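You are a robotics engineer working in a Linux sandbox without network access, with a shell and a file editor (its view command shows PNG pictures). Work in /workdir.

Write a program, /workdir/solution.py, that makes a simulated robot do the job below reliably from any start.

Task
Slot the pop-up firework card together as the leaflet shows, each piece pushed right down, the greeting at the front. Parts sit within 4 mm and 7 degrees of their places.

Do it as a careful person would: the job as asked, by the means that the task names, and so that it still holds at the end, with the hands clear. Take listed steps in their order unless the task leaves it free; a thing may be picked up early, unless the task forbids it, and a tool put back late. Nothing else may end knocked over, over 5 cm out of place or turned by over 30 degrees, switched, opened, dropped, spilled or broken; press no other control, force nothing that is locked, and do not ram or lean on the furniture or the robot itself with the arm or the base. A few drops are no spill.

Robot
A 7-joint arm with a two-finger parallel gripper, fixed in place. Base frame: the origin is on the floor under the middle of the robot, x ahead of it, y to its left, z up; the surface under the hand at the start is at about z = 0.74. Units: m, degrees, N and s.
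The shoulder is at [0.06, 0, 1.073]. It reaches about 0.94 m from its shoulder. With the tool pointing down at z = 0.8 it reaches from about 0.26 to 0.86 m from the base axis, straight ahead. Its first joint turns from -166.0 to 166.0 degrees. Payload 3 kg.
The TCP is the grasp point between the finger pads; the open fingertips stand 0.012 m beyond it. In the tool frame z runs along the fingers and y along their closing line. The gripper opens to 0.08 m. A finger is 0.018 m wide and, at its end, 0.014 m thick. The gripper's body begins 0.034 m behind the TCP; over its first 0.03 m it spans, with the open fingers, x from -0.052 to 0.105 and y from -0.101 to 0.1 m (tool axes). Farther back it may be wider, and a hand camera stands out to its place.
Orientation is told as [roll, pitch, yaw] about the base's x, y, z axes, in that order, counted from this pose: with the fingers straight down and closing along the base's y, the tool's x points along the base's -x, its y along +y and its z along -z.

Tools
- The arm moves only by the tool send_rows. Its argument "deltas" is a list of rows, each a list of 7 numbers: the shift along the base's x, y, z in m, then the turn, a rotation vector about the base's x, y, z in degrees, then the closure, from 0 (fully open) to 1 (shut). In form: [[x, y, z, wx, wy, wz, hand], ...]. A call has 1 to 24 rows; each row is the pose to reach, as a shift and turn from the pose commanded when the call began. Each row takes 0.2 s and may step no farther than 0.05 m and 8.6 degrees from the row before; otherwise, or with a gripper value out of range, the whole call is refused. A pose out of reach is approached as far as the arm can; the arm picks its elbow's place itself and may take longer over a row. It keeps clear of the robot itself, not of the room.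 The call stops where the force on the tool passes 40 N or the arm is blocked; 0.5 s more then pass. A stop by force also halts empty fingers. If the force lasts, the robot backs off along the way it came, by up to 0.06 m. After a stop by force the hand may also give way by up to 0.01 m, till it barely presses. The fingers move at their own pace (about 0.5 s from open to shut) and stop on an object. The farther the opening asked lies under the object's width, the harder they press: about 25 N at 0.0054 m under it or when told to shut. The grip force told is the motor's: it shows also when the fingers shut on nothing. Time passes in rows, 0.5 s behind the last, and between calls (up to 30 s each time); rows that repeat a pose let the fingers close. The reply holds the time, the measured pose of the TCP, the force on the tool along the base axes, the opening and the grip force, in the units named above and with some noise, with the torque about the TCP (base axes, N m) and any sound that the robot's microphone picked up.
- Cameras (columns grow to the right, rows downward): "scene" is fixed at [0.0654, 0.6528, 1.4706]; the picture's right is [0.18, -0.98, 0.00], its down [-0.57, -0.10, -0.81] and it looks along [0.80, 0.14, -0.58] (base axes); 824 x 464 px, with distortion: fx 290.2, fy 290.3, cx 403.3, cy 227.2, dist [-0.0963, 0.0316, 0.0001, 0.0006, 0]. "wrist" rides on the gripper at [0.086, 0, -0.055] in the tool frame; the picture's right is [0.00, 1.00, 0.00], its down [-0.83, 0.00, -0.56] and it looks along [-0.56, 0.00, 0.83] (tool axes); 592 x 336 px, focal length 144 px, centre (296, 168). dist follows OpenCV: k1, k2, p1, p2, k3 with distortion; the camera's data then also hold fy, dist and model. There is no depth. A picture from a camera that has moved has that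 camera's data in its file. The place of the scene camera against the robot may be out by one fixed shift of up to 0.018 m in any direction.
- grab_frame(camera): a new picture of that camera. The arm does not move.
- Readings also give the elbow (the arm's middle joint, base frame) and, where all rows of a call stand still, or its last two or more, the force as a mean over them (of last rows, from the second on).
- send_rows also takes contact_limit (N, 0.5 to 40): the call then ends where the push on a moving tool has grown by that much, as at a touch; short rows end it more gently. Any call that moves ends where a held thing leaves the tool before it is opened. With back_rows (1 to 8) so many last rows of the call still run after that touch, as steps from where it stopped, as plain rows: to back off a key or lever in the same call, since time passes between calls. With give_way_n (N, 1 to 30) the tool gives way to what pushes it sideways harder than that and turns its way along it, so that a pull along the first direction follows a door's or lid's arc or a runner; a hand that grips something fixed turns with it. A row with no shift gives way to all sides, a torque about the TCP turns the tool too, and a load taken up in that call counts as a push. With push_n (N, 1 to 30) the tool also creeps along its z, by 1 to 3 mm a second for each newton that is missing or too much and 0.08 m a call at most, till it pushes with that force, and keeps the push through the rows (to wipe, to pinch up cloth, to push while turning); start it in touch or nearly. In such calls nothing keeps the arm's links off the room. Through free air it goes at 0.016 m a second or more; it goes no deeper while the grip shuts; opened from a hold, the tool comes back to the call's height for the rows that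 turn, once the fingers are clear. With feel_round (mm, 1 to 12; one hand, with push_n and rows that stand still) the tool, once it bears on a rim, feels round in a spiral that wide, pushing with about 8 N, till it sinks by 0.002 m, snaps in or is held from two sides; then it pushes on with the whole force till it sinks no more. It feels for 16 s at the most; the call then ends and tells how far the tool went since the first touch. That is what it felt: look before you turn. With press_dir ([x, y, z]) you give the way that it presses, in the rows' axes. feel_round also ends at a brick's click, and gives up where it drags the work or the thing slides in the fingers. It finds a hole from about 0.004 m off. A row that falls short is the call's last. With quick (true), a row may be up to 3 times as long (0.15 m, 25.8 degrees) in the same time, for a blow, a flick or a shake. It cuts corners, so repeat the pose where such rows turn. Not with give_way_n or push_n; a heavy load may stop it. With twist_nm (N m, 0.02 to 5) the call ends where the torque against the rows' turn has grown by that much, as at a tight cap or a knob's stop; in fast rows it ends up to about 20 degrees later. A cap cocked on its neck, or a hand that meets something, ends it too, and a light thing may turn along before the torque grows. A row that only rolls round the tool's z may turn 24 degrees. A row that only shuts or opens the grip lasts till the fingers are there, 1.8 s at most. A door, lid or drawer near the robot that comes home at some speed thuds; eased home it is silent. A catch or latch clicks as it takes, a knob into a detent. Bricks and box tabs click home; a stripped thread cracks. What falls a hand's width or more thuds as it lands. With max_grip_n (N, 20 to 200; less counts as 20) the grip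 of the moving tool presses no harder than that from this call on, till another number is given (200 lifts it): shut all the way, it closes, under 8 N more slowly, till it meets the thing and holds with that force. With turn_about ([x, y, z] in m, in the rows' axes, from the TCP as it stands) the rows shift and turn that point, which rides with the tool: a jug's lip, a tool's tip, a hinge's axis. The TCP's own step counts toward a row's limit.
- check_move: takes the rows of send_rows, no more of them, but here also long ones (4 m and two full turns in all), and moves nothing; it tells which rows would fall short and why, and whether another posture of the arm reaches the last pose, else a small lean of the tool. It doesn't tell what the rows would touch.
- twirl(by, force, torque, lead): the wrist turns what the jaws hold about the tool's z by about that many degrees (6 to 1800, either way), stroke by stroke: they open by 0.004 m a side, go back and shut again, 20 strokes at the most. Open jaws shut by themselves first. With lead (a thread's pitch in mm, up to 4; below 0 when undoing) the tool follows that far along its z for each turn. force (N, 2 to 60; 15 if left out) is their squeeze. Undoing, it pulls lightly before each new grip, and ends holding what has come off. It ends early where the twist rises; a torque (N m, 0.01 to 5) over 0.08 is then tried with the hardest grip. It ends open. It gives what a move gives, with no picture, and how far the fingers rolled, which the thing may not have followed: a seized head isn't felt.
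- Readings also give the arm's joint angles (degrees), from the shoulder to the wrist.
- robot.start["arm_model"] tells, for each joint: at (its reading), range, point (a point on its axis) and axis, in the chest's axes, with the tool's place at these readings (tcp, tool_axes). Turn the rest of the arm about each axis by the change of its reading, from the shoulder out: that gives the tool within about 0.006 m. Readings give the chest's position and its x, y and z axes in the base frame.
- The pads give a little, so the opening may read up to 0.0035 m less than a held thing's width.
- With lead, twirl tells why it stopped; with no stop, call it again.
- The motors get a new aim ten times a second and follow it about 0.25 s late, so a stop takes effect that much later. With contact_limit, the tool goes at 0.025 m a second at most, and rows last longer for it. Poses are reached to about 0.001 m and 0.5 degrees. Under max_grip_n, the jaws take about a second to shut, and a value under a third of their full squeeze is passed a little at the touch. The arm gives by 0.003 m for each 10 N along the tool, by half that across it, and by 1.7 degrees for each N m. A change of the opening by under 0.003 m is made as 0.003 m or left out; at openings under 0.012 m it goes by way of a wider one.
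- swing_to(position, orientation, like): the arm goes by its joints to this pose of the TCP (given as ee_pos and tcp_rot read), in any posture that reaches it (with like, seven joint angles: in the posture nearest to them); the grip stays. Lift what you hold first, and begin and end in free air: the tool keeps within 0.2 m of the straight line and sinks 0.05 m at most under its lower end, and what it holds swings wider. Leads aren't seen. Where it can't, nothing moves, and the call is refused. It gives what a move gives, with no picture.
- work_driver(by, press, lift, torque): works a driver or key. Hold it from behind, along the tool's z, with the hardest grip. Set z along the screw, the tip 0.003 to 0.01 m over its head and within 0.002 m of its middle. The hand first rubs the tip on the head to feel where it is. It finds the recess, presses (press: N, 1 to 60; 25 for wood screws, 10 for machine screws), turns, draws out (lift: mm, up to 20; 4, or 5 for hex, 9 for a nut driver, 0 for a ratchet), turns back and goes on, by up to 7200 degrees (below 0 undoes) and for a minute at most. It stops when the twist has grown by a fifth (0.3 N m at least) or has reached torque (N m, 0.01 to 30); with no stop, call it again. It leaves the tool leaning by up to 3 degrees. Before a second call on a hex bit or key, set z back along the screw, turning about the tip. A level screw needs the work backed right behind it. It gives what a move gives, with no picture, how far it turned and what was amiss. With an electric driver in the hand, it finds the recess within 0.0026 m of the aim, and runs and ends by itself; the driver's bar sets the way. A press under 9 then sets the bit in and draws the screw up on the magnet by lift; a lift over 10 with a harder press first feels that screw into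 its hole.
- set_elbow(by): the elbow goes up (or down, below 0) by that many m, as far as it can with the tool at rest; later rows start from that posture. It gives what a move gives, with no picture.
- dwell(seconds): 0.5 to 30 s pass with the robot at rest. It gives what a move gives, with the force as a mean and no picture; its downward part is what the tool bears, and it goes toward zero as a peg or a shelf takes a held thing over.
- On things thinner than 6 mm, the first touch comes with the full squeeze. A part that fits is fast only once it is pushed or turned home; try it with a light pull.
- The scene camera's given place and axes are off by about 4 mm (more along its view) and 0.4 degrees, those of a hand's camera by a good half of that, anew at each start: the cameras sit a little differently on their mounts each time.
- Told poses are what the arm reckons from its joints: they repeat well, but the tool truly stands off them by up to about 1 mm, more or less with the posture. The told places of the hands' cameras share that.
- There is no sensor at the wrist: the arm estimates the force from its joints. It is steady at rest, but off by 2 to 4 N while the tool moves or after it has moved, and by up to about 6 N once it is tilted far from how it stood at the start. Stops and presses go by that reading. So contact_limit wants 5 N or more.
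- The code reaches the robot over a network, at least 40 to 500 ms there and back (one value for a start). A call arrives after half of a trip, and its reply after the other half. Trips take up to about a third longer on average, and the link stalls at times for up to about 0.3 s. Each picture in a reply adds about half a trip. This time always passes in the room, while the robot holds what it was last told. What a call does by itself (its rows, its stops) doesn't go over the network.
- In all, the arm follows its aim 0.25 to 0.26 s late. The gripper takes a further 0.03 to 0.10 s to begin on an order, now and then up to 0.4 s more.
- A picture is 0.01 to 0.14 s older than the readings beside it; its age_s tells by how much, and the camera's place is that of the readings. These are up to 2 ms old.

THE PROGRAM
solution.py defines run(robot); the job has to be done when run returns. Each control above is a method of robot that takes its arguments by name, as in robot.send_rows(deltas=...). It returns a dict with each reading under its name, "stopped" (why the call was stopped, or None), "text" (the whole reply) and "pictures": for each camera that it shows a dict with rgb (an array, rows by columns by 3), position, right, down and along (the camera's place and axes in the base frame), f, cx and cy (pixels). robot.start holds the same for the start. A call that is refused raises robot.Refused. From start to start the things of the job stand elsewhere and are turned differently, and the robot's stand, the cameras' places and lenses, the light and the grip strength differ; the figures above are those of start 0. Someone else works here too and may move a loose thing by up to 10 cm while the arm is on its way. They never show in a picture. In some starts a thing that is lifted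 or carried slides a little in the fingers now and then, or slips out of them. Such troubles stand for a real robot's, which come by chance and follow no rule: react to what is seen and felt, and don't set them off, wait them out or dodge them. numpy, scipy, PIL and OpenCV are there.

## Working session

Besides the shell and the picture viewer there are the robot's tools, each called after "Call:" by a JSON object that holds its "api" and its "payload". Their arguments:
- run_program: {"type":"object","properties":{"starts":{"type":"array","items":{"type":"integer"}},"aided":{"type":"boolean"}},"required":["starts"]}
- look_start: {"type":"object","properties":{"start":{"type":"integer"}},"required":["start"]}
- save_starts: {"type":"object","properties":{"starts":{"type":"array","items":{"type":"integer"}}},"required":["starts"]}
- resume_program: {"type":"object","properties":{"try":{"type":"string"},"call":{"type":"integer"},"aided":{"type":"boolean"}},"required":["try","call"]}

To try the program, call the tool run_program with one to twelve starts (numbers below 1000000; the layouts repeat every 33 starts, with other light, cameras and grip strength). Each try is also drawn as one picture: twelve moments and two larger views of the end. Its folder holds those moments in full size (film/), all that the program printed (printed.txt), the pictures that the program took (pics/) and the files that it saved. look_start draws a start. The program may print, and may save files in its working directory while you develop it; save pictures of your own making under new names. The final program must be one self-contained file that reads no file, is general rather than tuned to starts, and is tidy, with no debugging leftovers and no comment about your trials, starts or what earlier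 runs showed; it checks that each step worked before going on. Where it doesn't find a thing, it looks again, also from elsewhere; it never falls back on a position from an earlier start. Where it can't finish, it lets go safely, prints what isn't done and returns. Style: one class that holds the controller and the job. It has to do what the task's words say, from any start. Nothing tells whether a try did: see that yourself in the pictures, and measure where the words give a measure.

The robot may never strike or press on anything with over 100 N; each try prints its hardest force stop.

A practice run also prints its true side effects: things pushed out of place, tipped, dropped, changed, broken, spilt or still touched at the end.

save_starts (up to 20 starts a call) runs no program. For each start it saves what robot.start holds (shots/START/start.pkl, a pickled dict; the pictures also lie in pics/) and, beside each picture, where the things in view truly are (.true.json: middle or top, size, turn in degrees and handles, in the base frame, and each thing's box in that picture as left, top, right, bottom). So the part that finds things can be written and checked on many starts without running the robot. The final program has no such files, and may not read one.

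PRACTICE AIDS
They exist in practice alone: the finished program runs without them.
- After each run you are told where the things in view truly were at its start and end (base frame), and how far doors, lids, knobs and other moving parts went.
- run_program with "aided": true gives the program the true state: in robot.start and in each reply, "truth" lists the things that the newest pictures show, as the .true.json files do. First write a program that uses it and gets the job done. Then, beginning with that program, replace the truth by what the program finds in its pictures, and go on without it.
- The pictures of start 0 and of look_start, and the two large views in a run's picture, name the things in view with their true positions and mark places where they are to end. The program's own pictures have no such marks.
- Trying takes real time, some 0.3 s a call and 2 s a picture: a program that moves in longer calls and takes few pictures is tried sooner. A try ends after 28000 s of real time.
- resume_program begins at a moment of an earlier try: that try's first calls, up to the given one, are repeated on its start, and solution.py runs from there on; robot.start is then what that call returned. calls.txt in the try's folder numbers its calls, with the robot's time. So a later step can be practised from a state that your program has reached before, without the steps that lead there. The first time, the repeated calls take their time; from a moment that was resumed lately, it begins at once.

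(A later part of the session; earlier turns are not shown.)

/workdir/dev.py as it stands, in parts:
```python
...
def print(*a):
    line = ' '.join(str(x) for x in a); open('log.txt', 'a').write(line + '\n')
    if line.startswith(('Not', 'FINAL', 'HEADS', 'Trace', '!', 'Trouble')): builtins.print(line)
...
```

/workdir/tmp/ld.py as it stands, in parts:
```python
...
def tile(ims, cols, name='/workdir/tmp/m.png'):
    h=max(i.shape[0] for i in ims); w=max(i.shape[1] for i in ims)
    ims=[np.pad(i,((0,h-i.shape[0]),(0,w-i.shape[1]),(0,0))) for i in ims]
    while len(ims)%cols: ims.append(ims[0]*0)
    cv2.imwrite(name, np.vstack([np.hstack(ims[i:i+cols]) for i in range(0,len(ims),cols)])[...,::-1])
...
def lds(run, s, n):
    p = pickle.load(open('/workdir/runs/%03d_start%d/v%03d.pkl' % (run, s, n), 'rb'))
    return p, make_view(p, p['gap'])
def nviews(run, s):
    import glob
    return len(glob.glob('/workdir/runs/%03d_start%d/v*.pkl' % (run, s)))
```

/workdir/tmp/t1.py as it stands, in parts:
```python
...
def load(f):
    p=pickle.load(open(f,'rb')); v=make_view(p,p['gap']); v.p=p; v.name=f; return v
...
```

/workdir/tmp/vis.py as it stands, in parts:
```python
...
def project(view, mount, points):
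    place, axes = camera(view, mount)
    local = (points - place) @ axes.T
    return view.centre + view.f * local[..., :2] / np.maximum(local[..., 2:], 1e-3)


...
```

```bash
cd /workdir; cat dev.py mk.py tmp/ld.py tmp/tr.py tmp/hd.sh; ls runs/034_start20 | head -20; ls runs/034_start20 | wc -l; ls -la runs/034_start20/v0[0-3]*.pkl | head -3; du -sh runs; df -h /workdir; nproc
```

```text
# ---- development logging ----
import pickle, time, traceback
np.set_printoptions(suppress=True, linewidth=200, precision=3)
_Core = CardBuilder
import builtins
def print(*a):
    line = ' '.join(str(x) for x in a); open('log.txt', 'a').write(line + '\n')
    if line.startswith(('Not', 'FINAL', 'HEADS', 'Trace', '!', 'Trouble')): builtins.print(line)
_fs = find_slide
def find_slide(*a):
    r = _fs(*a); print('   slide', (np.array(r[:3]) * [1e3, 1e3, 1]).round(2), *r[3:]); return r
_fl = find_loose; LAST = [0]
def find_loose(*a):
    r = _fl(*a); LAST[0] = r[0]; print('   loose', r[0], r[1]); return r
class CardBuilder(_Core):
    quiet = ''; n = 0; tag = 'survey'; truth = None; calls = 0
    def send(self, rows, **k):
        self.calls += 1
        try: r = super().send(rows, **k)
        except LookupError: print('! slip at call', self.calls + self.n, self.tag, (to_local(self.board.pose, self.tcp) * 1e3).round()); raise
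        self.trace.append((self.tag, rows[-1], self.state['ee_pos'], self.state['tcp_rot'], self.state['wrist_force'], self.state['finger_gap'], self.state['clock']))
        if not r: print('   STOP', self.state['stopped'][:70], self.tcp, self.state['wrist_force'])
        if 'sound' in self.state or 'heard' in self.state['text']: print('   SOUND', [l for l in self.state['text'].split('\n') if 'sound' in l or 'heard' in l])
        return r
    def look(self):
        o = self.robot.grab_frame(camera='wrist'); p = dict(o['pictures']['wrist'])
        self.truth = o.get('truth')
        p.update(ee=self.state['ee_pos'], rot=self.state['tcp_rot'], gap=self.state['finger_gap'], truth=self.truth, tag=self.tag, mount=self.mount,
                 poses=[t.pose for t in (self.base, self.board, self.rack)], held=self.held and self.held.name, foot=getattr(self, 'lastfoot', None))
        pickle.dump(p, open('v%03d.pkl' % self.n, 'wb')); self.n += 1
        return make_view(p, p['gap'])
    def err(self, thing):
        for t in self.truth or []:
            if t['name'].endswith(thing.name): return ((thing.pose - [*t['centre'][:2], t['yaw']]) * [1e3, 1e3, 0]).round(1)[:2], float(round(wrap(thing.pose[2] - t['yaw']), 1))
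    def track(self, thing, view):
        old = thing.pose.copy(); sh = fit(thing, thing.pose, [view], self.mount)[2]
        r = super().track(thing, view)
        print('  track v%03d' % (self.n - 1), thing.name, r, '%.2f' % sh, ((thing.pose - old) * [1e3, 1e3, 1]).round(2), self.err(thing) or ''); return r
    def locate(self, thing, *a):
        r = super().locate(thing, *a); print(' locate', thing.name, r, thing.pose, r and self.err(thing)); return r
    def calibrate(self):
        r = super().calibrate(); print(' mount', self.mount * [1e3, 1e3, 1e3, 1, 1, 1]); return r
    def greeting(self, s):
        r = super().greeting(s); print(' greeting', s, round(r, 3)); return r
    def slide(self, thing, spot, turn, opening, goal, lift):
        print(' slide', thing.name, thing.pose, '->', goal, spot, turn); self.tag = 'slide'; return super().slide(thing, spot, turn, opening, goal, lift)
    def card(self):
        if not self.truth: return ''
        o = {}; st = []; bd = ''
        for t in self.truth:
            x, y, z = to_local(self.base.pose, t['centre']) * 1e3
            if abs(x) > 70 or abs(y) > 70 or z > 110: continue
            if 'firework' in t['name']:
                c = round(x / 40); r = ['short', 'medium', 'tall'].index(t['name'].split()[0]); o[r, c] = (x - 40 * c, y + 39 - 26 * r, t['tilt'])
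            if 'strut' in t['name']: st.append((round(x), round(y), t['tilt']))
            if 'backd' in t['name']: bd = 'bd %+.0f,%+.0f/%d' % (x, y - 39, t['tilt'])
        return ' '.join('%d,%d/%d' % s for s in sorted(st)) + ' | ' + ' '.join('%+.0f,%+.0f/%d' % o[k] for k in sorted(o)) + ' ' + bd
    def take(self, piece):
        self.tag = 'take ' + piece.name; self.save(piece)
        print(piece.name, 'clock', self.state['clock'], 'call', self.calls + self.n)
        self.lastfoot = super().take(piece); print('   foot', self.lastfoot * 1e3); return self.lastfoot
    def save(self, piece):
        pickle.dump(dict(mount=self.mount, poses=[t.pose for t in (self.base, self.board, self.rack)], homes=[p.home for p in self.pieces], placed=[p.placed for p in self.pieces], hull=self.hull, opening=self.opening, call=self.calls + self.n), open('state%02d.pk' % self.pieces.index(piece) if False else 'state%02d.pk' % [p.name for p in self.pieces].index(piece.name), 'wb'))
    def insert(self, piece, foot, pitch, *a):
        self.tag = 'insert ' + piece.name; r = super().insert(piece, foot, pitch, *a)
        p, ang = self.hand_pose(piece, foot, pitch, 0, piece.lean)
        print('   insert', r, 'off', ((to_local(self.base.pose, self.tcp) - to_local(self.base.pose, p)) * 1e3).round(1), wrap(self.angles - ang).round(1), self.state['wrist_force']); return r
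    def put(self, piece, *a):
        self.tag = 'put ' + piece.name; r = super().put(piece, *a)
        if self.truth: self.tag = 'after'; self.look(); print('   CARD', self.card())
        return r
    def nearest(self, piece, c):
        ts = [t for t in self.truth or [] if (piece.name.split()[0] + ' fire' if 'cut' in piece.name else piece.name.split()[-1][:5]) in t['name']]
        return min(ts, key=lambda t: np.linalg.norm(np.array(t['centre']) - c), default=None)
    def seek(self, piece):
        self.tag = 'seek ' + piece.name; foot, turn = super().seek(piece); c = foot + turn.apply(piece.height / 2 * UP); x, y, z = turn.as_matrix().T
        t = self.nearest(piece, c)
        print('! seek v%d' % (self.n - 1), piece.name[:11], '%.2f' % LAST[0], (to_local(self.board.pose, c) * 1e3).round(), 'yaw %d roll %d tilt %d' % (wrap(np.degrees(np.arctan2(x[1], x[0])) - self.board.pose[2], 180), np.degrees(np.arcsin(x[2])), np.degrees(np.arccos(z[2]))),
              *(['err', ((c - t['centre']) * 1e3).round(), t['tilt']] if t else [])); return foot, turn
    def choose_grip(self, *a):
        g = super().choose_grip(*a); self.tag = 'grip'
        print('!  grip', g and 'w%d pitch %d ready %d stands %d merit %.1f' % (g.width * 1e3, g.angles[1], g.ready, g.stands, g.merit)); return g
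    def inspect(self):
        self.tag = 'inspect'; r = super().inspect(); print(self.quiet + 'HEADS', ' '.join('%.2f(%+.1f,%+.1f)' % (s, *(d[:2] * 1e3)) for _, s, d in r)); print(self.quiet + 'FINAL', self.card()); return r
    def guide(self, piece, off, goal):
        self.tag = 'guide'; self.acts.append('g%d' % (self.pieces.index(piece) - 3)); print(' guide', piece.name, off * 1e3); super().guide(piece, off, goal)
    def push_upright(self, piece, off):
        self.tag = 'push'; self.acts.append('p%d' % (self.pieces.index(piece) - 3)); print(' push', piece.name, off * 1e3); super().push_upright(piece, off)
    def tidy(self):
        self.quiet = ' '; self.acts = []
        try: super().tidy()
        finally: print('FINAL', self.card(), '[' + ' '.join(self.acts) + ']')
    def run(self):
        self.trace = []
        try: super().run()
        except Exception: print(traceback.format_exc())
        pickle.dump(self.trace, open('trace.pk', 'wb')); print('cpu', time.process_time())
"""mk.py rundir state exp.py : builds solution.py = core + dev + restored state + experiment"""
import sys, pickle, numpy as np
d, n, exp = sys.argv[1:4]
s = pickle.load(open('runs/%s/state%02d.pk' % (d, int(n)), 'rb'))
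lit = repr({k: (np.array(v).tolist() if k != 'placed' else v) for k, v in s.items()})
open('solution.py', 'w').write(open('core.py').read() + open('dev.py').read() + '''
STATE = %s
_Dev = CardBuilder
class CardBuilder(_Dev):
    def restore(self):
        self.mount = np.array(STATE['mount']); self.hull = np.array(STATE['hull']); self.opening = STATE['opening']
        for t, p in zip((self.base, self.board, self.rack), STATE['poses']): t.pose = np.array(p)
        for p, h, q in zip(self.pieces, STATE['homes'], STATE['placed']): p.home, p.placed = np.array(h), q
    def things(self, word=''):
        return [t for t in self.truth or [] if word in t['name']]
''' % lit + open(exp).read())
print('state call', s['call'])
import sys, pickle, numpy as np, cv2
sys.path.insert(0,'/workdir')
import core
from core import *
np.set_printoptions(suppress=True, linewidth=200, precision=3)
def ld(run, n):
    import glob
    d = glob.glob('/workdir/runs/%03d_*' % run)[0]
    p = pickle.load(open('%s/v%03d.pkl' % (d, n), 'rb'))
    return p, make_view(p, p['gap'])
class R: 
    start = {'chest position':[0,0,1.073]}
def builder():
    return CardBuilder(R)
def tile(ims, cols, name='/workdir/tmp/m.png'):
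    h=max(i.shape[0] for i in ims); w=max(i.shape[1] for i in ims)
    ims=[np.pad(i,((0,h-i.shape[0]),(0,w-i.shape[1]),(0,0))) for i in ims]
    while len(ims)%cols: ims.append(ims[0]*0)
    cv2.imwrite(name, np.vstack([np.hstack(ims[i:i+cols]) for i in range(0,len(ims),cols)])[...,::-1])
def big(p, s=3, box=None):
    im=cv2.resize(p['rgb'],None,fx=s,fy=s,interpolation=cv2.INTER_CUBIC); return im
def dots(im, px, s, col=(255,0,0), r=1):
    for u,v in np.asarray(px).reshape(-1,2):
        if abs(u)<5000 and abs(v)<5000: cv2.circle(im,(int(round((u+.5)*s-.5)),int(round((v+.5)*s-.5))),r,col,-1)
def lds(run, s, n):
    p = pickle.load(open('/workdir/runs/%03d_start%d/v%03d.pkl' % (run, s, n), 'rb'))
    return p, make_view(p, p['gap'])
def nviews(run, s):
    import glob
    return len(glob.glob('/workdir/runs/%03d_start%d/v*.pkl' % (run, s)))
import sys,pickle,numpy as np
sys.path.insert(0,'/workdir')
from core import *
np.set_printoptions(suppress=True, linewidth=200, precision=1)
d=sys.argv[1]; a,b=int(sys.argv[2]),int(sys.argv[3])
tr=pickle.load(open('runs/%s/trace.pk'%d,'rb')); import glob
pose=pickle.load(open(sorted(glob.glob('runs/%s/v*.pkl'%d))[-1],'rb'))['poses'][0]
for i,t in list(enumerate(tr))[a:b]:
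    if len(sys.argv)>4 and not t[0].startswith(sys.argv[4]): continue
    print(i,t[0],to_local(pose,t[2])*1e3,np.array(t[3])-[0,0,pose[2]],t[4],'%.1f'%(t[5]*1e3),t[6])
grep -E "^ (HEADS|guide|push)" runs/$1/log.txt | sed -E 's/0\.[0-9][0-9]\(/(/g; s/ cut-out.*//; s/ HEADS//' | cut -c1-125
calls.txt
film.png
log.txt
printed.txt
solution.py
state00.pk
state01.pk
state02.pk
trace.pk
v000.pkl
v001.pkl
v002.pkl
v003.pkl
v004.pkl
v005.pkl
v006.pkl
v007.pkl
v008.pkl
v009.pkl
v010.pkl
58
-rw-r--r-- 1 agent agent 599534 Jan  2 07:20 runs/034_start20/v000.pkl
-rw-r--r-- 1 agent agent 599534 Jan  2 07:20 runs/034_start20/v001.pkl
-rw-r--r-- 1 agent agent 599720 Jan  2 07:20 runs/034_start20/v002.pkl
2.0G	runs
Filesystem      Size  Used Avail Use% Mounted on
/dev/vda        252G  3.4G   78G   5% /
2
```

```bash
cd /workdir; head -40 runs/034_start24/log.txt; sed -n 1,70p runs/034_start24/calls.txt | cut -c1-200
```

```text
 locate base True [  0.568   0.355 192.059] (array([2. , 0.1]), -179.9)
 mount [-0.24   0.183 -2.826 -0.26  -0.173 -0.139]
 locate cut-out board True [  0.429   0.576 137.893] (array([-0.6,  1.2]), 179.9)
 locate strut board True [  0.796   0.236 292.624] (array([-2.4, -0.9]), -0.4)
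  track v010 cut-out board False 0.72 [-0.21 -2.74  0.08] (array([-0.8, -1.6]), 180.0)
  track v011 cut-out board True 0.66 [ 0.88  0.46 -0.09] (array([ 0.1, -1.1]), 179.9)
  track v012 base True 0.98 [-0.39 -0.29 -0.02] (array([-1.6, -0.3]), 179.9)
 greeting -1 1.033
  track v013 base True 0.96 [ 1.05  0.46 -0.07] (array([-0.5,  0.1]), 179.8)
 greeting 1 1.622
 slide base [  0.565   0.355 371.787] -> [  0.544   0.361 317.88 ] [ 0.02  -0.061  0.044] 180
  track v014 base True 0.81 [-0.45 -0.01  0.05] (array([-1. ,  0.1]), -0.2)
   STOP stopped in row 1: the force on the tool passed its limit at 58 N (the  [0.597 0.3   0.784] [-1.2, -0.1, 1.5]
  track v015 base True 0.87 [ 0.34 -0.21 -0.18] (array([-1.1, -0.2]), 0.0)
  track v016 base True 0.99 [ 0.43 -0.75  0.12] (array([-0.7, -1. ]), 0.1)
 greeting -1 1.643
left strut clock 80.8 call 46
  track v017 strut board True 0.59 [ 0.91  0.48 -0.29] (array([-1.5, -0.4]), -0.7)
   foot [  0.286   0.    -28.495]
  track v018 base True 0.98 [-0.78  0.05 -0.01] (array([-1.5, -0.9]), 0.1)
  track v019 base True 0.98 [ 0.24  0.32 -0.06] (array([-1.2, -0.6]), 0.1)
   slide [-0.37 -0.42 -0.02]
   insert True off [-0.7  0.  -0. ] [ 0.  -0.1 -0.1] [-1.0, 0.7, 1.0]
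   CARD -41,2/0 |  
middle strut clock 123.3 call 82
  track v021 strut board True 0.68 [-0.37  1.27 -0.06] (array([-0.8, -0.1]), -0.7)
   foot [  0.648   0.    -28.699]
  track v022 base True 0.96 [-0.07  1.19 -0.25] (array([-1.3, -0.4]), -0.2)
  track v023 base True 0.98 [ 0.36 -0.03 -0.06] (array([-0.9, -0.4]), -0.2)
   slide [0.05 0.03 0.  ]
   insert True off [-0.2 -0.4 -0.3] [-0.1 -0.3  0. ] [-1.0, -0.6, 1.0]
   CARD -40,1/0 0,1/0 |  
right strut clock 167.1 call 118
  track v025 strut board True 0.71 [0.55 0.61 0.14] (array([-0.3,  0.5]), -0.6)
   foot [ -0.311   0.    -28.199]
  track v026 base True 0.93 [-0.42  0.33 -0.1 ] (array([-1.3, -0.1]), -0.3)
  track v027 base True 0.92 [ 0.4   0.17 -0.03] (array([-0.9,  0.1]), -0.4)
   slide [-0.53 -0.49 -0.02]
   insert True off [ 0.9 -0.1  0.5] [ 0.1  0.1 -0.1] [-1.3, 0.7, 0.1]
   CARD -39,1/0 1,2/0 42,2/0 |  
1 3.1 s send_rows
2 3.3 s grab_frame
3 5.5 s send_rows
4 5.8 s grab_frame
5 9.7 s send_rows
6 9.9 s grab_frame
7 13.2 s send_rows
8 13.4 s grab_frame
9 16.9 s send_rows
10 17.1 s grab_frame
11 20.5 s send_rows
12 20.7 s grab_frame
13 22.2 s send_rows
14 22.4 s grab_frame
15 25.9 s send_rows
16 26.1 s grab_frame
17 29.6 s send_rows
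18 29.8 s grab_frame
19 33.0 s send_rows
20 33.2 s grab_frame
21 38.0 s send_rows
22 41.4 s send_rows
23 41.6 s grab_frame
24 44.0 s send_rows
25 44.3 s grab_frame
26 49.0 s send_rows
27 49.9 s send_rows
28 50.1 s grab_frame
29 55.2 s send_rows
30 55.4 s grab_frame
31 57.4 s send_rows
32 58.3 s send_rows
33 61.6 s send_rows
34 62.8 s send_rows
35 63.0 s grab_frame
36 64.4 s send_rows
37 66.6 s send_rows
38 67.5 s send_rows
39 71.9 s send_rows
40 73.4 s send_rows
41 74.9 s send_rows
42 76.2 s send_rows
43 76.5 s grab_frame
44 77.5 s send_rows
45 80.8 s send_rows
46 81.0 s grab_frame
47 82.5 s send_rows
48 83.4 s send_rows
49 85.7 s send_rows
50 86.8 s send_rows
51 87.1 s grab_frame
52 88.6 s send_rows
53 90.5 s send_rows
54 92.0 s send_rows
55 94.0 s send_rows
56 95.1 s send_rows
57 96.2 s send_rows
58 97.7 s send_rows
59 99.8 s send_rows
60 100.0 s grab_frame
61 101.7 s send_rows
62 101.9 s grab_frame
63 102.9 s send_rows
64 103.9 s send_rows
65 104.8 s send_rows
66 105.7 s send_rows
67 106.7 s send_rows
68 107.6 s send_rows
69 108.6 s send_rows
70 111.8 s send_rows
```

```bash
cd /workdir; python3 - <<'E'
import pickle,numpy as np
np.set_printoptions(suppress=True, linewidth=200, precision=4)
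tr=pickle.load(open('runs/034_start24/trace.pk','rb'))
for i,t in enumerate(tr[:70]):
    if t[0]=='slide': print(i,t[0],np.array(t[1]),np.array(t[2]),t[3],t[4],t[5],t[6])
E
```

```text
16 slide [0. 0. 0. 0. 0. 0.] [0.5827 0.2669 0.9204] [0.1, -0.2, 101.7] [-0.5, 0.1, -1.7] 0.0196 57.4
17 slide [0.     0.     0.0246 0.     0.     0.    ] [0.5818 0.2669 0.9443] [0.2, -0.2, 101.7] [-1.9, 0.4, -0.3] 0.0196 58.3
18 slide [ 0.0157  0.0326  0.0007  0.064  -0.3076 90.0865] [0.5983 0.3001 0.9454] [0.2, -0.2, -168.1] [-1.5, 0.0, 0.0] 0.0196 61.6
19 slide [-0.0008 -0.0006 -0.0514  0.2368 -0.1547 -0.1133] [0.5977 0.2987 0.8943] [-0.2, 0.2, -168.3] [0.3, -0.1, -0.1] 0.0196 62.8
20 slide [-0.0006  0.0008 -0.0753 -0.2366  0.155   0.1341] [0.5975 0.2993 0.8185] [-0.1, 0.0, -168.3] [-1.8, -1.3, 0.2] 0.0196 64.4
21 slide [-0.0004  0.0002 -0.0345 -0.0979 -0.0204  0.1344] [0.5966 0.2998 0.7841] [-0.1, 0.0, -168.3] [-0.5, 1.3, -0.6] 0.0196 66.6
22 slide [0. 0. 0. 0. 0. 0.] [0.5965 0.3001 0.7844] [-0.2, 0.0, -167.9] [-1.2, -0.1, 1.5] 0.0024 67.5
23 slide [ -0.0792   0.003    0.       0.       0.     -53.9546] [0.5178 0.3032 0.7846] [-0.2, -0.1, 138.2] [-1.5, -0.1, -1.4] 0.0024 71.9
24 slide [0. 0. 0. 0. 0. 0.] [0.5178 0.3031 0.7846] [-0.2, -0.1, 138.2] [-1.6, -0.4, -0.9] 0.0204 73.4
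25 slide [0.   0.   0.03 0.   0.   0.  ] [0.5168 0.3037 0.8152] [-0.2, -0.1, 138.2] [-1.3, 0.9, -1.3] 0.0204 74.9
26 slide [0.     0.     0.0788 0.     0.     0.    ] [0.5164 0.303  0.894 ] [-0.1, 0.0, 138.3] [-1.2, 0.6, -1.0] 0.0204 76.2
27 slide [0.    0.    0.026 0.    0.    0.   ] [0.5166 0.3028 0.9195] [-0.2, 0.0, 138.2] [-0.9, 0.6, 0.5] 0.0204 77.5
28 slide [ -0.0329  -0.0079   0.0005  -0.0121   0.2219 -90.1778] [0.4843 0.2952 0.9201] [0.1, 0.0, 47.6] [-1.0, 0.2, -0.6] 0.0204 80.8
```

```bash
cd /workdir; grep -h -o "STOP.*" runs/*/log.txt | sed -E 's/\[.*//' | sed -E 's/row [0-9]+/row N/' | sort | uniq -c | sort -rn | head -20; grep -l "passed its limit" runs/*/log.txt; grep -c "^ slide base" runs/0{17,28,34}_*/log.txt | tr '\n' ' '
```

```text
     66 STOP stopped in row N: the force on the tool changed by as much as was aske 
      9 STOP stopped in row N: the force on the tool changed by as much as was ask 
      2 STOP stopped in row N: the held thing left the tool; the commanded pose is  
      1 STOP stopped in row N: the held thing left the tool; the commanded pose is 
      1 STOP stopped in row N: the force on the tool passed its limit at 58 N (the  
      1 STOP stopped in row N: the force on the tool passed its limit at 43 N (the  
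      1 STOP stopped in row N: the force on the tool passed its limit at 40 N (the  
runs/017_start9/log.txt
runs/021_start9/log.txt
runs/034_start24/log.txt
runs/017_start10/log.txt:1 runs/017_start11/log.txt:1 runs/017_start12/log.txt:1 runs/017_start13/log.txt:1 runs/017_start14/log.txt:1 runs/017_start7/log.txt:1 runs/017_start8/log.txt:1 runs/017_start9/log.txt:1 runs/028_start11/log.txt:1 runs/028_start13/log.txt:1 runs/028_start15/log.txt:2 runs/028_start16/log.txt:1 runs/028_start17/log.txt:2 runs/028_start18/log.txt:1 runs/028_start5/log.txt:2 runs/028_start6/log.txt:2 runs/034_start19/log.txt:1 runs/034_start20/log.txt:1 runs/034_start21/log.txt:1 runs/034_start22/log.txt:1 runs/034_start23/log.txt:0 runs/034_start24/log.txt:1 runs/034_start25/log.txt:1 
```

```bash
cd /workdir; grep -B3 -A3 "passed its limit" runs/017_start9/log.txt runs/021_start9/log.txt | cut -c1-220; python3 - <<'E'
import pickle,numpy as np,glob
np.set_printoptions(suppress=True, linewidth=200, precision=4)
for d in sorted(glob.glob('runs/034*')+glob.glob('runs/028*')):
    tr=pickle.load(open(d+'/trace.pk','rb'))
    for i,t in enumerate(tr):
        if t[0]=='slide' and t[5]<0.005 and tr[i-1][5]>0.01: print(d,i,(np.array(t[2])-tr[i-1][2])*1e3,t[4],t[5],round(t[6]-tr[i-1][6],1))
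E
```

```text
runs/017_start9/log.txt- greeting 1 0.984
runs/017_start9/log.txt- slide base [  0.581   0.295 100.243] -> [  0.577   0.305 -38.237] [-0.065  0.     0.044] 90
runs/017_start9/log.txt-  track v013 base True 0.73 [0.31 0.77 0.  ] (array([-0.2, -0.1]), 0.2)
runs/017_start9/log.txt:   STOP stopped in row 1: the force on the tool passed its limit at 40 N (the  [0.594 0.232 0.785] [2.1, 1.5, 1.6]
runs/017_start9/log.txt-  track v014 base True 0.98 [ 0.36 -0.31 -0.19] (array([ 0.6, -0.1]), 0.1)
runs/017_start9/log.txt-  track v015 base True 0.99 [-0.04 -0.03 -0.24] (array([ 0.6, -0.1]), -0.1)
runs/017_start9/log.txt- greeting -1 1.692
--
runs/021_start9/log.txt-short teal cut-out clock 230.9 call 30
runs/021_start9/log.txt-  track v004 cut-out board True 0.74 [ 0.28 -0.44 -0.02] (array([ 0.3, -0.1]), -0.2)
runs/021_start9/log.txt-   foot [ -0.287   0.    -58.5  ]
runs/021_start9/log.txt:   STOP stopped in row 4: the force on the tool passed its limit at 43 N (the  [0.262 0.45  0.861] [0.2, 1.4, 1.4]
runs/021_start9/log.txt:Not finished: the hand did not get to [0.261 0.449 0.83 ]: stopped in row 4: the force on the tool passed its limit at 43 N (the readings are from after the stop); the commanded pose is now the me
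runs/021_start9/log.txt-cpu 0.809789676
runs/028_start11 25 [-0.1  0.2  0.2] [0.8, 0.3, 1.1] 0.0031 1.5
runs/028_start13 25 [-0.1  0.1  0.1] [0.9, -1.5, -3.7] 0.0031 1.8
runs/028_start13 340 [-0.1  0.   0. ] [-0.9, 1.5, -0.8] 0.0031 1.6
runs/028_start13 448 [0.2 0.  0.2] [-0.5, 0.7, -1.3] 0.0031 1.5
runs/028_start15 35 [ 0.  -0.9  0.3] [-0.3, 1.6, 2.1] 0.003 1.5
runs/028_start16 23 [0. 0. 0.] [0.1, -1.8, -0.9] 0.003 1.4
runs/028_start17 25 [-0.1  0.1  0.1] [1.5, 0.2, -0.1] 0.0031 1.7
runs/028_start17 37 [ 0.1 -0.2  0. ] [0.3, 0.2, -0.2] 0.0031 1.6
runs/028_start18 24 [-0.1 -0.1  0. ] [0.8, 0.0, 2.6] 0.003 1.6
runs/028_start18 559 [-0.1  0.2 -0.6] [0.7, 0.4, 0.7] 0.003 1.5
runs/028_start5 23 [ 0.1 -0.2 -0.1] [0.4, -0.4, 0.1] 0.003 1.6
runs/028_start5 35 [-0.1  0.1  0.1] [-0.6, 0.7, 0.4] 0.0025 1.7
runs/028_start5 61 [ 0.  -0.1  0.2] [-0.3, -0.1, 0.0] 0.0022 1.7
runs/028_start5 458 [-0.1  0.5  0.6] [-0.4, -0.2, 2.4] 0.003 1.6
runs/028_start6 24 [0.1 0.  0.2] [0.0, -0.7, 0.6] 0.003 1.4
runs/028_start6 36 [-0.1 -0.2  0.1] [-0.4, -0.5, 1.5] 0.003 1.4
runs/034_start19 23 [ 0.  -0.1  0.1] [-2.1, -1.8, -0.8] 0.0031 1.4
runs/034_start19 413 [0.1 0.1 0.2] [-1.8, -1.8, 0.9] 0.0031 1.4
runs/034_start20 25 [ 0.  -0.1  0. ] [1.4, 0.7, 0.9] 0.003 1.4
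runs/034_start21 22 [-0.2 -0.1  0.2] [0.1, -1.8, -0.3] 0.0031 1.7
runs/034_start22 24 [0.  0.1 0.1] [1.1, -2.5, 1.2] 0.0026 1.5
runs/034_start22 411 [-0.1  0.1  0. ] [0.7, -0.5, 1.6] 0.0031 1.5
runs/034_start24 22 [-0.1  0.3  0.3] [-1.2, -0.1, 1.5] 0.0024 0.9
runs/034_start25 24 [0. 0. 0.] [0.3, -0.8, 2.2] 0.003 1.5
```

```bash
cd /workdir; cat > solution.py <<'E'
import numpy as np
def run(robot):
    yaw=np.radians(-168.3); y=np.array([-np.sin(yaw),np.cos(yaw),0])
    def send(d,h,n=1,**k):
        return robot.send_rows(deltas=[[*map(float,d),0,0,0,h]]*n,**k)
    for name in ('plain','soft','step'):
        out=[]
        for i in range(24):
            if name=='plain': r=send([0,0,0],1,3,max_grip_n=200)
            if name=='soft': r=send([0,0,0],1,3,max_grip_n=20)
            if name=='step':
                r=send([0,0,0],1-6/80,2,max_grip_n=200)
                if not r['stopped']: r=send([0,0,0],1,3)
            out.append((r['stopped'] or '')[55:62].strip() or '%.1f/%d'%(r['finger_gap']*1e3,r['finger_force']))
            send([0,0,0],0.75,3,max_grip_n=200)
            send(y*0.0015*(1 if i%4<2 else -1),0.75,1)
        print(name,out)
E
```

```text
(no output)
```

Call:
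{"api": "resume_program", "payload": {"try": "034_start24", "call": 37}}

```text
start 24: the program ran to its end; ended at 404 s after 240 calls; force stops 1, the hardest at 58 N; side effects: none; picture: runs/035_start24/film.png
truly, at the start (base frame, m): pop-up card base middle [0.566, 0.355, 0.765], turned 12.0 degrees; slotted card strut middle [0.737, 0.277, 0.763], turned 23.0 degrees; slotted card strut middle [0.761, 0.222, 0.763], turned 23.0 degrees; slotted card strut middle [0.784, 0.166, 0.763], turned 23.0 degrees; short firework cut-out middle [0.38, 0.519, 0.781], turned -42.0 degrees; short firework cut-out middle [0.429, 0.475, 0.781], turned -42.0 degrees; short firework cut-out middle [0.331, 0.563, 0.781], turned -42.0 degrees; medium firework cut-out middle [0.479, 0.531, 0.794], turned -42.0 degrees; medium firework cut-out middle [0.381, 0.619, 0.794], turned -42.0 degrees; medium firework cut-out middle [0.43, 0.575, 0.794], turned -42.0 degrees; tall firework cut-out middle [0.433, 0.677, 0.807], turned -42.0 degrees; tall firework cut-out middle [0.531, 0.588, 0.807], turned -42.0 degrees; tall firework cut-out middle [0.482, 0.632, 0.807], turned -42.0 degrees; night sky backdrop middle [0.874, 0.269, 0.818], turned -67.0 degrees; cut-out board middle [0.43, 0.575, 0.751], turned -42.0 degrees
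truly, at the end (base frame, m): pop-up card base middle [0.566, 0.354, 0.765], turned 12.0 degrees; slotted card strut middle [0.737, 0.277, 0.763], turned 23.0 degrees; slotted card strut middle [0.761, 0.222, 0.763], turned 23.0 degrees; slotted card strut middle [0.784, 0.166, 0.763], turned 23.0 degrees; short firework cut-out middle [0.38, 0.519, 0.781], turned -42.0 degrees; short firework cut-out middle [0.429, 0.475, 0.781], turned -42.0 degrees; short firework cut-out middle [0.331, 0.563, 0.781], turned -42.0 degrees; medium firework cut-out middle [0.479, 0.531, 0.794], turned -42.0 degrees; medium firework cut-out middle [0.381, 0.619, 0.794], turned -42.0 degrees; medium firework cut-out middle [0.43, 0.575, 0.794], turned -42.0 degrees; tall firework cut-out middle [0.433, 0.677, 0.807], turned -42.0 degrees; tall firework cut-out middle [0.531, 0.588, 0.807], turned -42.0 degrees; tall firework cut-out middle [0.482, 0.632, 0.807], turned -42.0 degrees; night sky backdrop middle [0.874, 0.269, 0.818], turned -67.0 degrees; strut board middle [0.798, 0.237, 0.751], turned -67.0 degrees; cut-out board middle [0.43, 0.575, 0.751], turned -42.0 degrees
plain ['t at 58', '2.4/43', '2.4/44', '2.4/43', '2.4/44', '2.4/43', '2.4/43', '2.4/44', '2.4/43', '2.4/44', '2.4/44', '2.4/43', '2.4/43', '2.4/44', '2.4/44', '2.4/43', '2.4/44', '2.4/44', '2.4/43', '2.4/44', '2.4/44', '2.4/44', '2.4/43', '2.4/44']
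soft ['2.8/23', '2.8/22', '2.8/23', '2.8/22', '2.8/22', '2.8/22', '2.8/23', '2.8/17', '2.8/23', '2.8/23', '2.8/22', '2.8/22', '2.8/22', '2.8/23', '2.8/23', '2.8/22', '2.8/22', '2.8/23', '2.8/22', '2.8/23', '2.8/22', '2.8/22', '2.8/22', '2.8/23']
step ['2.4/43', '2.4/44', '2.4/44', '2.4/43', '2.4/43', '2.4/43', '2.4/44', '2.4/44', '2.4/44', '2.4/44', '2.4/44', '2.4/44', '2.4/43', '2.4/44', '2.4/44', '2.4/44', '3.0/44', '3.0/43', '2.4/44', '2.4/44', '2.4/44', '2.4/43', '2.4/43', '2.4/43']
```

```bash
cd /workdir; cat > solution.py <<'E'
import numpy as np
def run(robot):
    def send(d,h,n=1,**k):
        return robot.send_rows(deltas=[[*map(float,d),0,0,0,h]]*n,**k)
    r=send([0,0,0],1,3,max_grip_n=20); print(r['stopped'], r['finger_gap'], r['finger_force'], r['clock'])
    r=send([0,0,0],1,2,max_grip_n=200); print(r['stopped'], r['finger_gap'], r['finger_force'], r['clock'])
E
```

```text
(no output)
```

Call:
{"api": "resume_program", "payload": {"try": "034_start24", "call": 37}}

```text
start 24: the program ran to its end; ended at 69 s after 2 calls; force stops 1, the hardest at 55 N; side effects: pu base is still touched; picture: runs/036_start24/film.png
truly, at the start (base frame, m): pop-up card base middle [0.566, 0.355, 0.765], turned 12.0 degrees; slotted card strut middle [0.737, 0.277, 0.763], turned 23.0 degrees; slotted card strut middle [0.761, 0.222, 0.763], turned 23.0 degrees; slotted card strut middle [0.784, 0.166, 0.763], turned 23.0 degrees; short firework cut-out middle [0.38, 0.519, 0.781], turned -42.0 degrees; short firework cut-out middle [0.429, 0.475, 0.781], turned -42.0 degrees; short firework cut-out middle [0.331, 0.563, 0.781], turned -42.0 degrees; medium firework cut-out middle [0.479, 0.531, 0.794], turned -42.0 degrees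; medium firework cut-out middle [0.381, 0.619, 0.794], turned -42.0 degrees; medium firework cut-out middle [0.43, 0.575, 0.794], turned -42.0 degrees; tall firework cut-out middle [0.433, 0.677, 0.807], turned -42.0 degrees; tall firework cut-out middle [0.531, 0.588, 0.807], turned -42.0 degrees; tall firework cut-out middle [0.482, 0.632, 0.807], turned -42.0 degrees; night sky backdrop middle [0.874, 0.269, 0.818], turned -67.0 degrees; cut-out board middle [0.43, 0.575, 0.751], turned -42.0 degrees
truly, at the end (base frame, m): pop-up card base middle [0.566, 0.356, 0.765], turned 12.0 degrees; slotted card strut middle [0.737, 0.277, 0.763], turned 23.0 degrees; slotted card strut middle [0.761, 0.222, 0.763], turned 23.0 degrees; slotted card strut middle [0.784, 0.166, 0.763], turned 23.0 degrees; short firework cut-out middle [0.38, 0.519, 0.781], turned -42.0 degrees; short firework cut-out middle [0.429, 0.475, 0.781], turned -42.0 degrees; short firework cut-out middle [0.331, 0.563, 0.781], turned -42.0 degrees; medium firework cut-out middle [0.479, 0.531, 0.794], turned -42.0 degrees; medium firework cut-out middle [0.381, 0.619, 0.794], turned -42.0 degrees; medium firework cut-out middle [0.43, 0.575, 0.794], turned -42.0 degrees; tall firework cut-out middle [0.433, 0.677, 0.807], turned -42.0 degrees; tall firework cut-out middle [0.531, 0.588, 0.807], turned -42.0 degrees; tall firework cut-out middle [0.482, 0.632, 0.807], turned -42.0 degrees; night sky backdrop middle [0.874, 0.269, 0.818], turned -67.0 degrees; strut board middle [0.798, 0.237, 0.751], turned -67.0 degrees; cut-out board middle [0.43, 0.575, 0.751], turned -42.0 degrees
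stopped in row 1: the force on the tool passed its limit at 55 N (the readings are from after the stop); the commanded pose is now the measured one 0.0028 19.5 68.0
None 0.0028 18.8 69.1
```

```bash
cd /workdir; cat > solution.py <<'E'
import numpy as np
def run(robot):
    def send(d,h,n=1,**k):
        return robot.send_rows(deltas=[[*map(float,d),0,0,0,h]]*n,**k)
    for g in (14,10,6.5,3.4,0):
        r=send([0,0,0],1-g/80,2); print(g, r['stopped'], r['finger_gap'], r['finger_force'], r['clock'], r['wrist_force'])
E
```

```text
(no output)
```

Call:
{"api": "resume_program", "payload": {"try": "034_start24", "call": 37}}

```text
start 24: the program ran to its end; ended at 73 s after 5 calls; force stops 0; side effects: pu base is still touched; picture: runs/037_start24/film.png
truly, at the start (base frame, m): pop-up card base middle [0.566, 0.355, 0.765], turned 12.0 degrees; slotted card strut middle [0.737, 0.277, 0.763], turned 23.0 degrees; slotted card strut middle [0.761, 0.222, 0.763], turned 23.0 degrees; slotted card strut middle [0.784, 0.166, 0.763], turned 23.0 degrees; short firework cut-out middle [0.38, 0.519, 0.781], turned -42.0 degrees; short firework cut-out middle [0.429, 0.475, 0.781], turned -42.0 degrees; short firework cut-out middle [0.331, 0.563, 0.781], turned -42.0 degrees; medium firework cut-out middle [0.479, 0.531, 0.794], turned -42.0 degrees; medium firework cut-out middle [0.381, 0.619, 0.794], turned -42.0 degrees; medium firework cut-out middle [0.43, 0.575, 0.794], turned -42.0 degrees; tall firework cut-out middle [0.433, 0.677, 0.807], turned -42.0 degrees; tall firework cut-out middle [0.531, 0.588, 0.807], turned -42.0 degrees; tall firework cut-out middle [0.482, 0.632, 0.807], turned -42.0 degrees; night sky backdrop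 middle [0.874, 0.269, 0.818], turned -67.0 degrees; cut-out board middle [0.43, 0.575, 0.751], turned -42.0 degrees
truly, at the end (base frame, m): pop-up card base middle [0.566, 0.355, 0.765], turned 12.0 degrees; slotted card strut middle [0.737, 0.277, 0.763], turned 23.0 degrees; slotted card strut middle [0.761, 0.222, 0.763], turned 23.0 degrees; slotted card strut middle [0.784, 0.166, 0.763], turned 23.0 degrees; short firework cut-out middle [0.38, 0.519, 0.781], turned -42.0 degrees; short firework cut-out middle [0.429, 0.475, 0.781], turned -42.0 degrees; short firework cut-out middle [0.331, 0.563, 0.781], turned -42.0 degrees; medium firework cut-out middle [0.479, 0.531, 0.794], turned -42.0 degrees; medium firework cut-out middle [0.381, 0.619, 0.794], turned -42.0 degrees; medium firework cut-out middle [0.43, 0.575, 0.794], turned -42.0 degrees; tall firework cut-out middle [0.433, 0.677, 0.807], turned -42.0 degrees; tall firework cut-out middle [0.531, 0.588, 0.807], turned -42.0 degrees; tall firework cut-out middle [0.482, 0.632, 0.807], turned -42.0 degrees; night sky backdrop middle [0.874, 0.269, 0.818], turned -67.0 degrees; strut board middle [0.798, 0.237, 0.751], turned -67.0 degrees; cut-out board middle [0.43, 0.575, 0.751], turned -42.0 degrees
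14 None 0.0136 0.2 67.7 [-0.7, 1.1, -0.3]
10 None 0.0092 0.0 69.3 [-0.6, 1.1, -0.3]
6.5 None 0.006 0.1 70.9 [-0.6, 1.1, -0.4]
3.4 None 0.0032 0.0 72.1 [-0.6, 0.9, -0.3]
0 None 0.003 43.9 73.2 [-0.5, 1.1, -0.3]
```

```bash
cd /workdir; cat > tmp/s1.py <<'E'
from ld import *
cases=[(28,11),(28,15),(28,16),(34,20),(34,25)]
ims=[]
for run,s in cases:
    n=nviews(run,s)
    p,v=lds(run,s,n-24)
    st=[t for t in p['truth'] if 'strut' in t['name'] and 'board' not in t['name']]
    print(run,s,n,p['tag'],[(np.round(t['centre'],3),t['yaw'],t['tilt']) for t in st]); 
    for k in (0,1,2,3):
        p,v=lds(run,s,n-24+k); ims.append(p['rgb'][:290,96:496])
print(st[0])
tile(ims,4)
E
cd tmp; python3 s1.py
```

```text
28 11 46 seek middle strut [(array([0.581, 0.288, 0.776]), 49.0, 0), (array([0.611, 0.262, 0.787]), 48.0, 10), (array([0.768, 0.013, 0.763]), 33.0, 0)]
28 15 48 seek middle strut [(array([0.549, 0.301, 0.776]), 44.0, 0), (array([0.765, 0.133, 0.763]), 48.0, 0), (array([0.81 , 0.093, 0.763]), 48.0, 0)]
28 16 45 seek middle strut [(array([0.556, 0.417, 0.776]), 44.0, 0), (array([0.668, 0.227, 0.763]), 44.0, 0), (array([0.778, 0.144, 0.763]), 45.0, 0)]
34 20 49 seek right strut [(array([0.582, 0.401, 0.776]), 43.0, 0), (array([0.609, 0.372, 0.776]), 43.0, 0), (array([0.72 , 0.209, 0.763]), 22.0, 0)]
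34 25 41 seek left strut [(array([0.548, 0.258, 0.804]), 52.0, 0), (array([0.709, 0.149, 0.763]), 60.0, 0), (array([0.762, 0.119, 0.763]), 60.0, 0)]
{'name': 'slotted card strut', 'centre': [0.548, 0.258, 0.804], 'size': [0.137, 0.003, 0.028], 'yaw': 52.0, 'tilt': 0, 'foot_top_z': [0.79, 0.818]}
```

View /workdir/tmp/m.png

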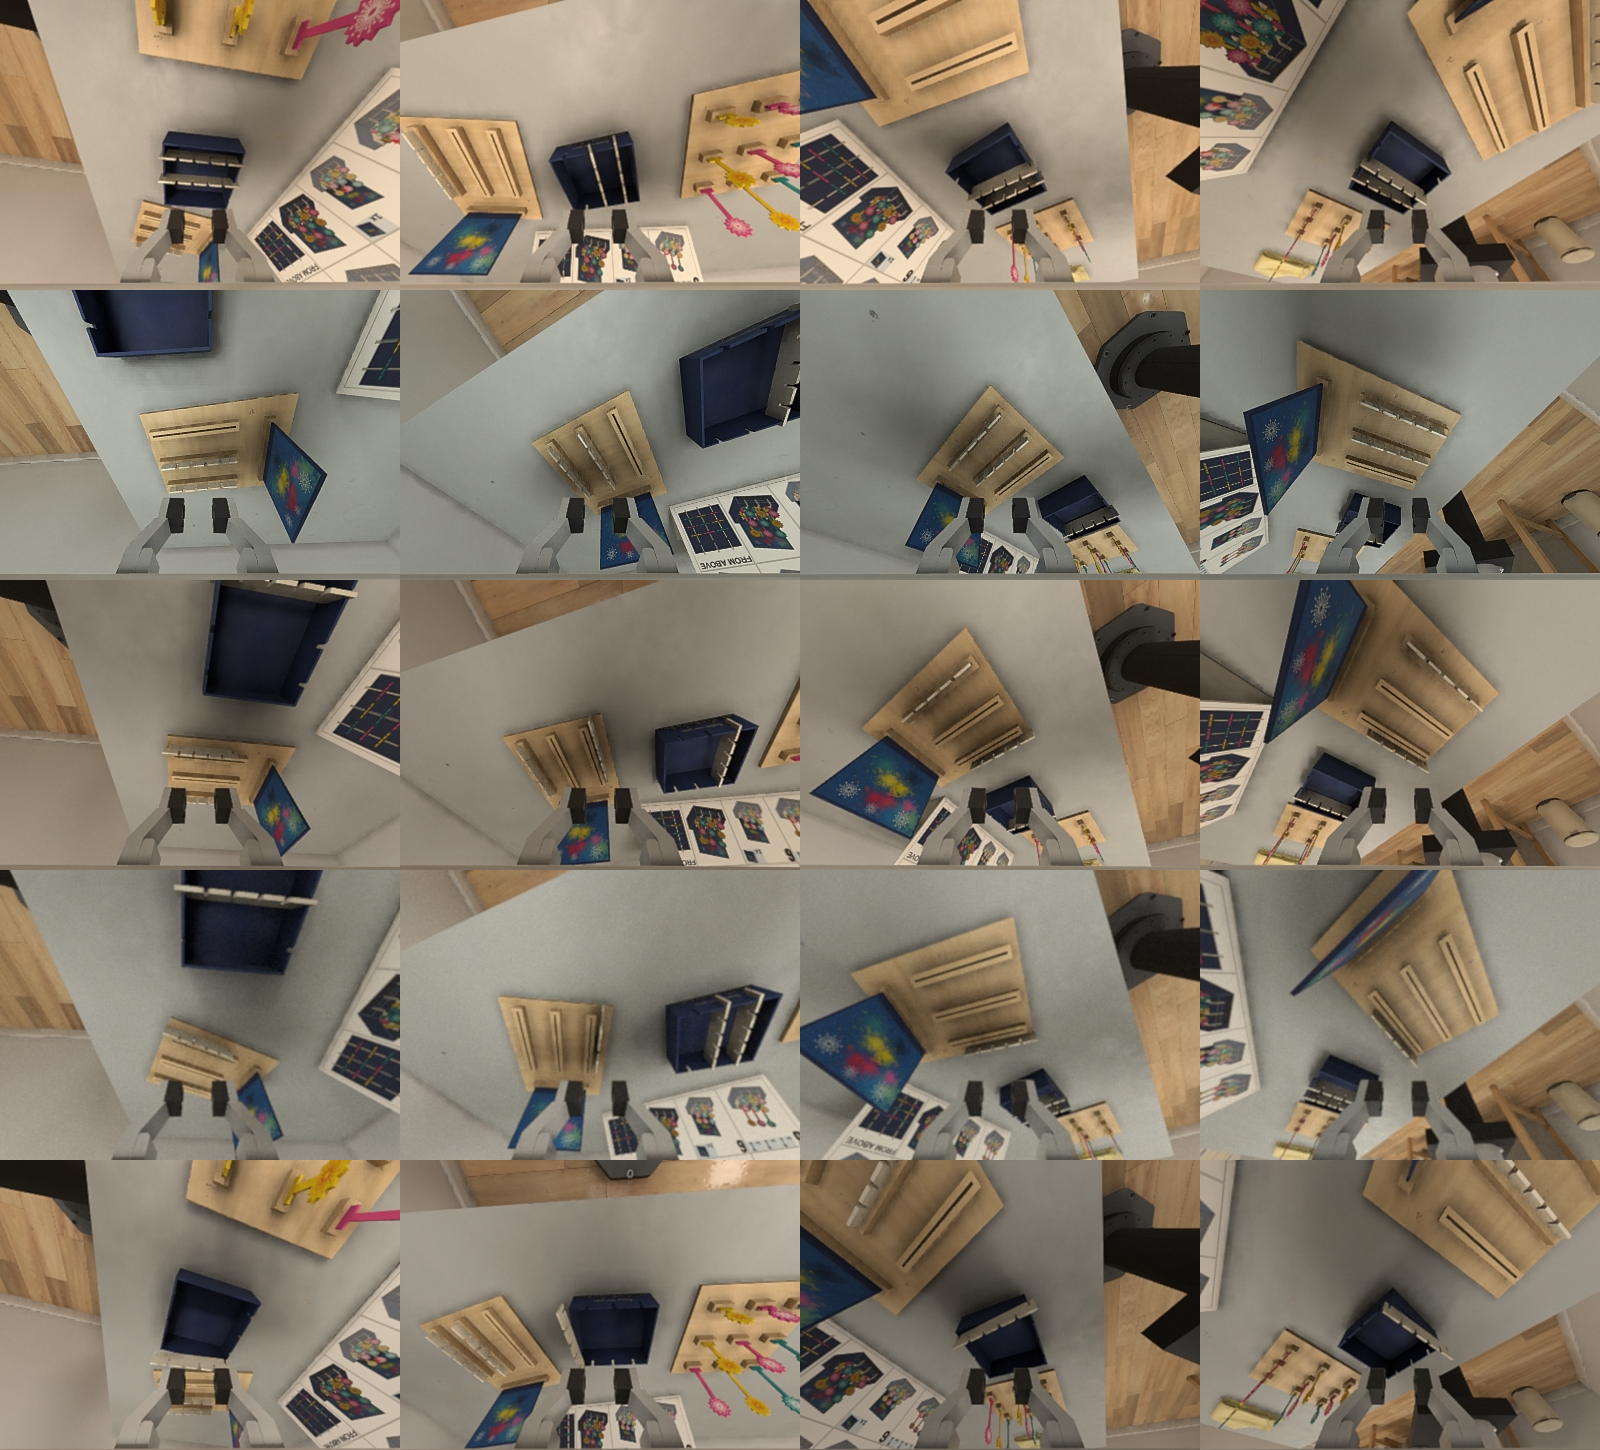

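```bash
cd /workdir; cat > tmp/s2.py <<'E'
from ld import *
cases=[(28,11,1),(28,15,1),(28,16,1),(34,20,2),(34,25,0)]
ims=[]
for run,s,i in cases:
    n=nviews(run,s)
    for k in (0,1,2,3):
        p,v=lds(run,s,n-24+k)
        if k==0: t=[t for t in p['truth'] if 'strut' in t['name'] and 'board' not in t['name']][i]
        u,w=project(v,p['mount'],np.array(t['centre'])).astype(int)
        im=np.clip(v.rgb*150,0,255).astype(np.uint8)
        ims.append(cv2.resize(im[max(w-45,0):w+45,u-60:u+60],None,fx=3.3,fy=3.3,interpolation=cv2.INTER_CUBIC))
tile(ims,4)
E
cd tmp; python3 s2.py
```

```text
(no output)
```

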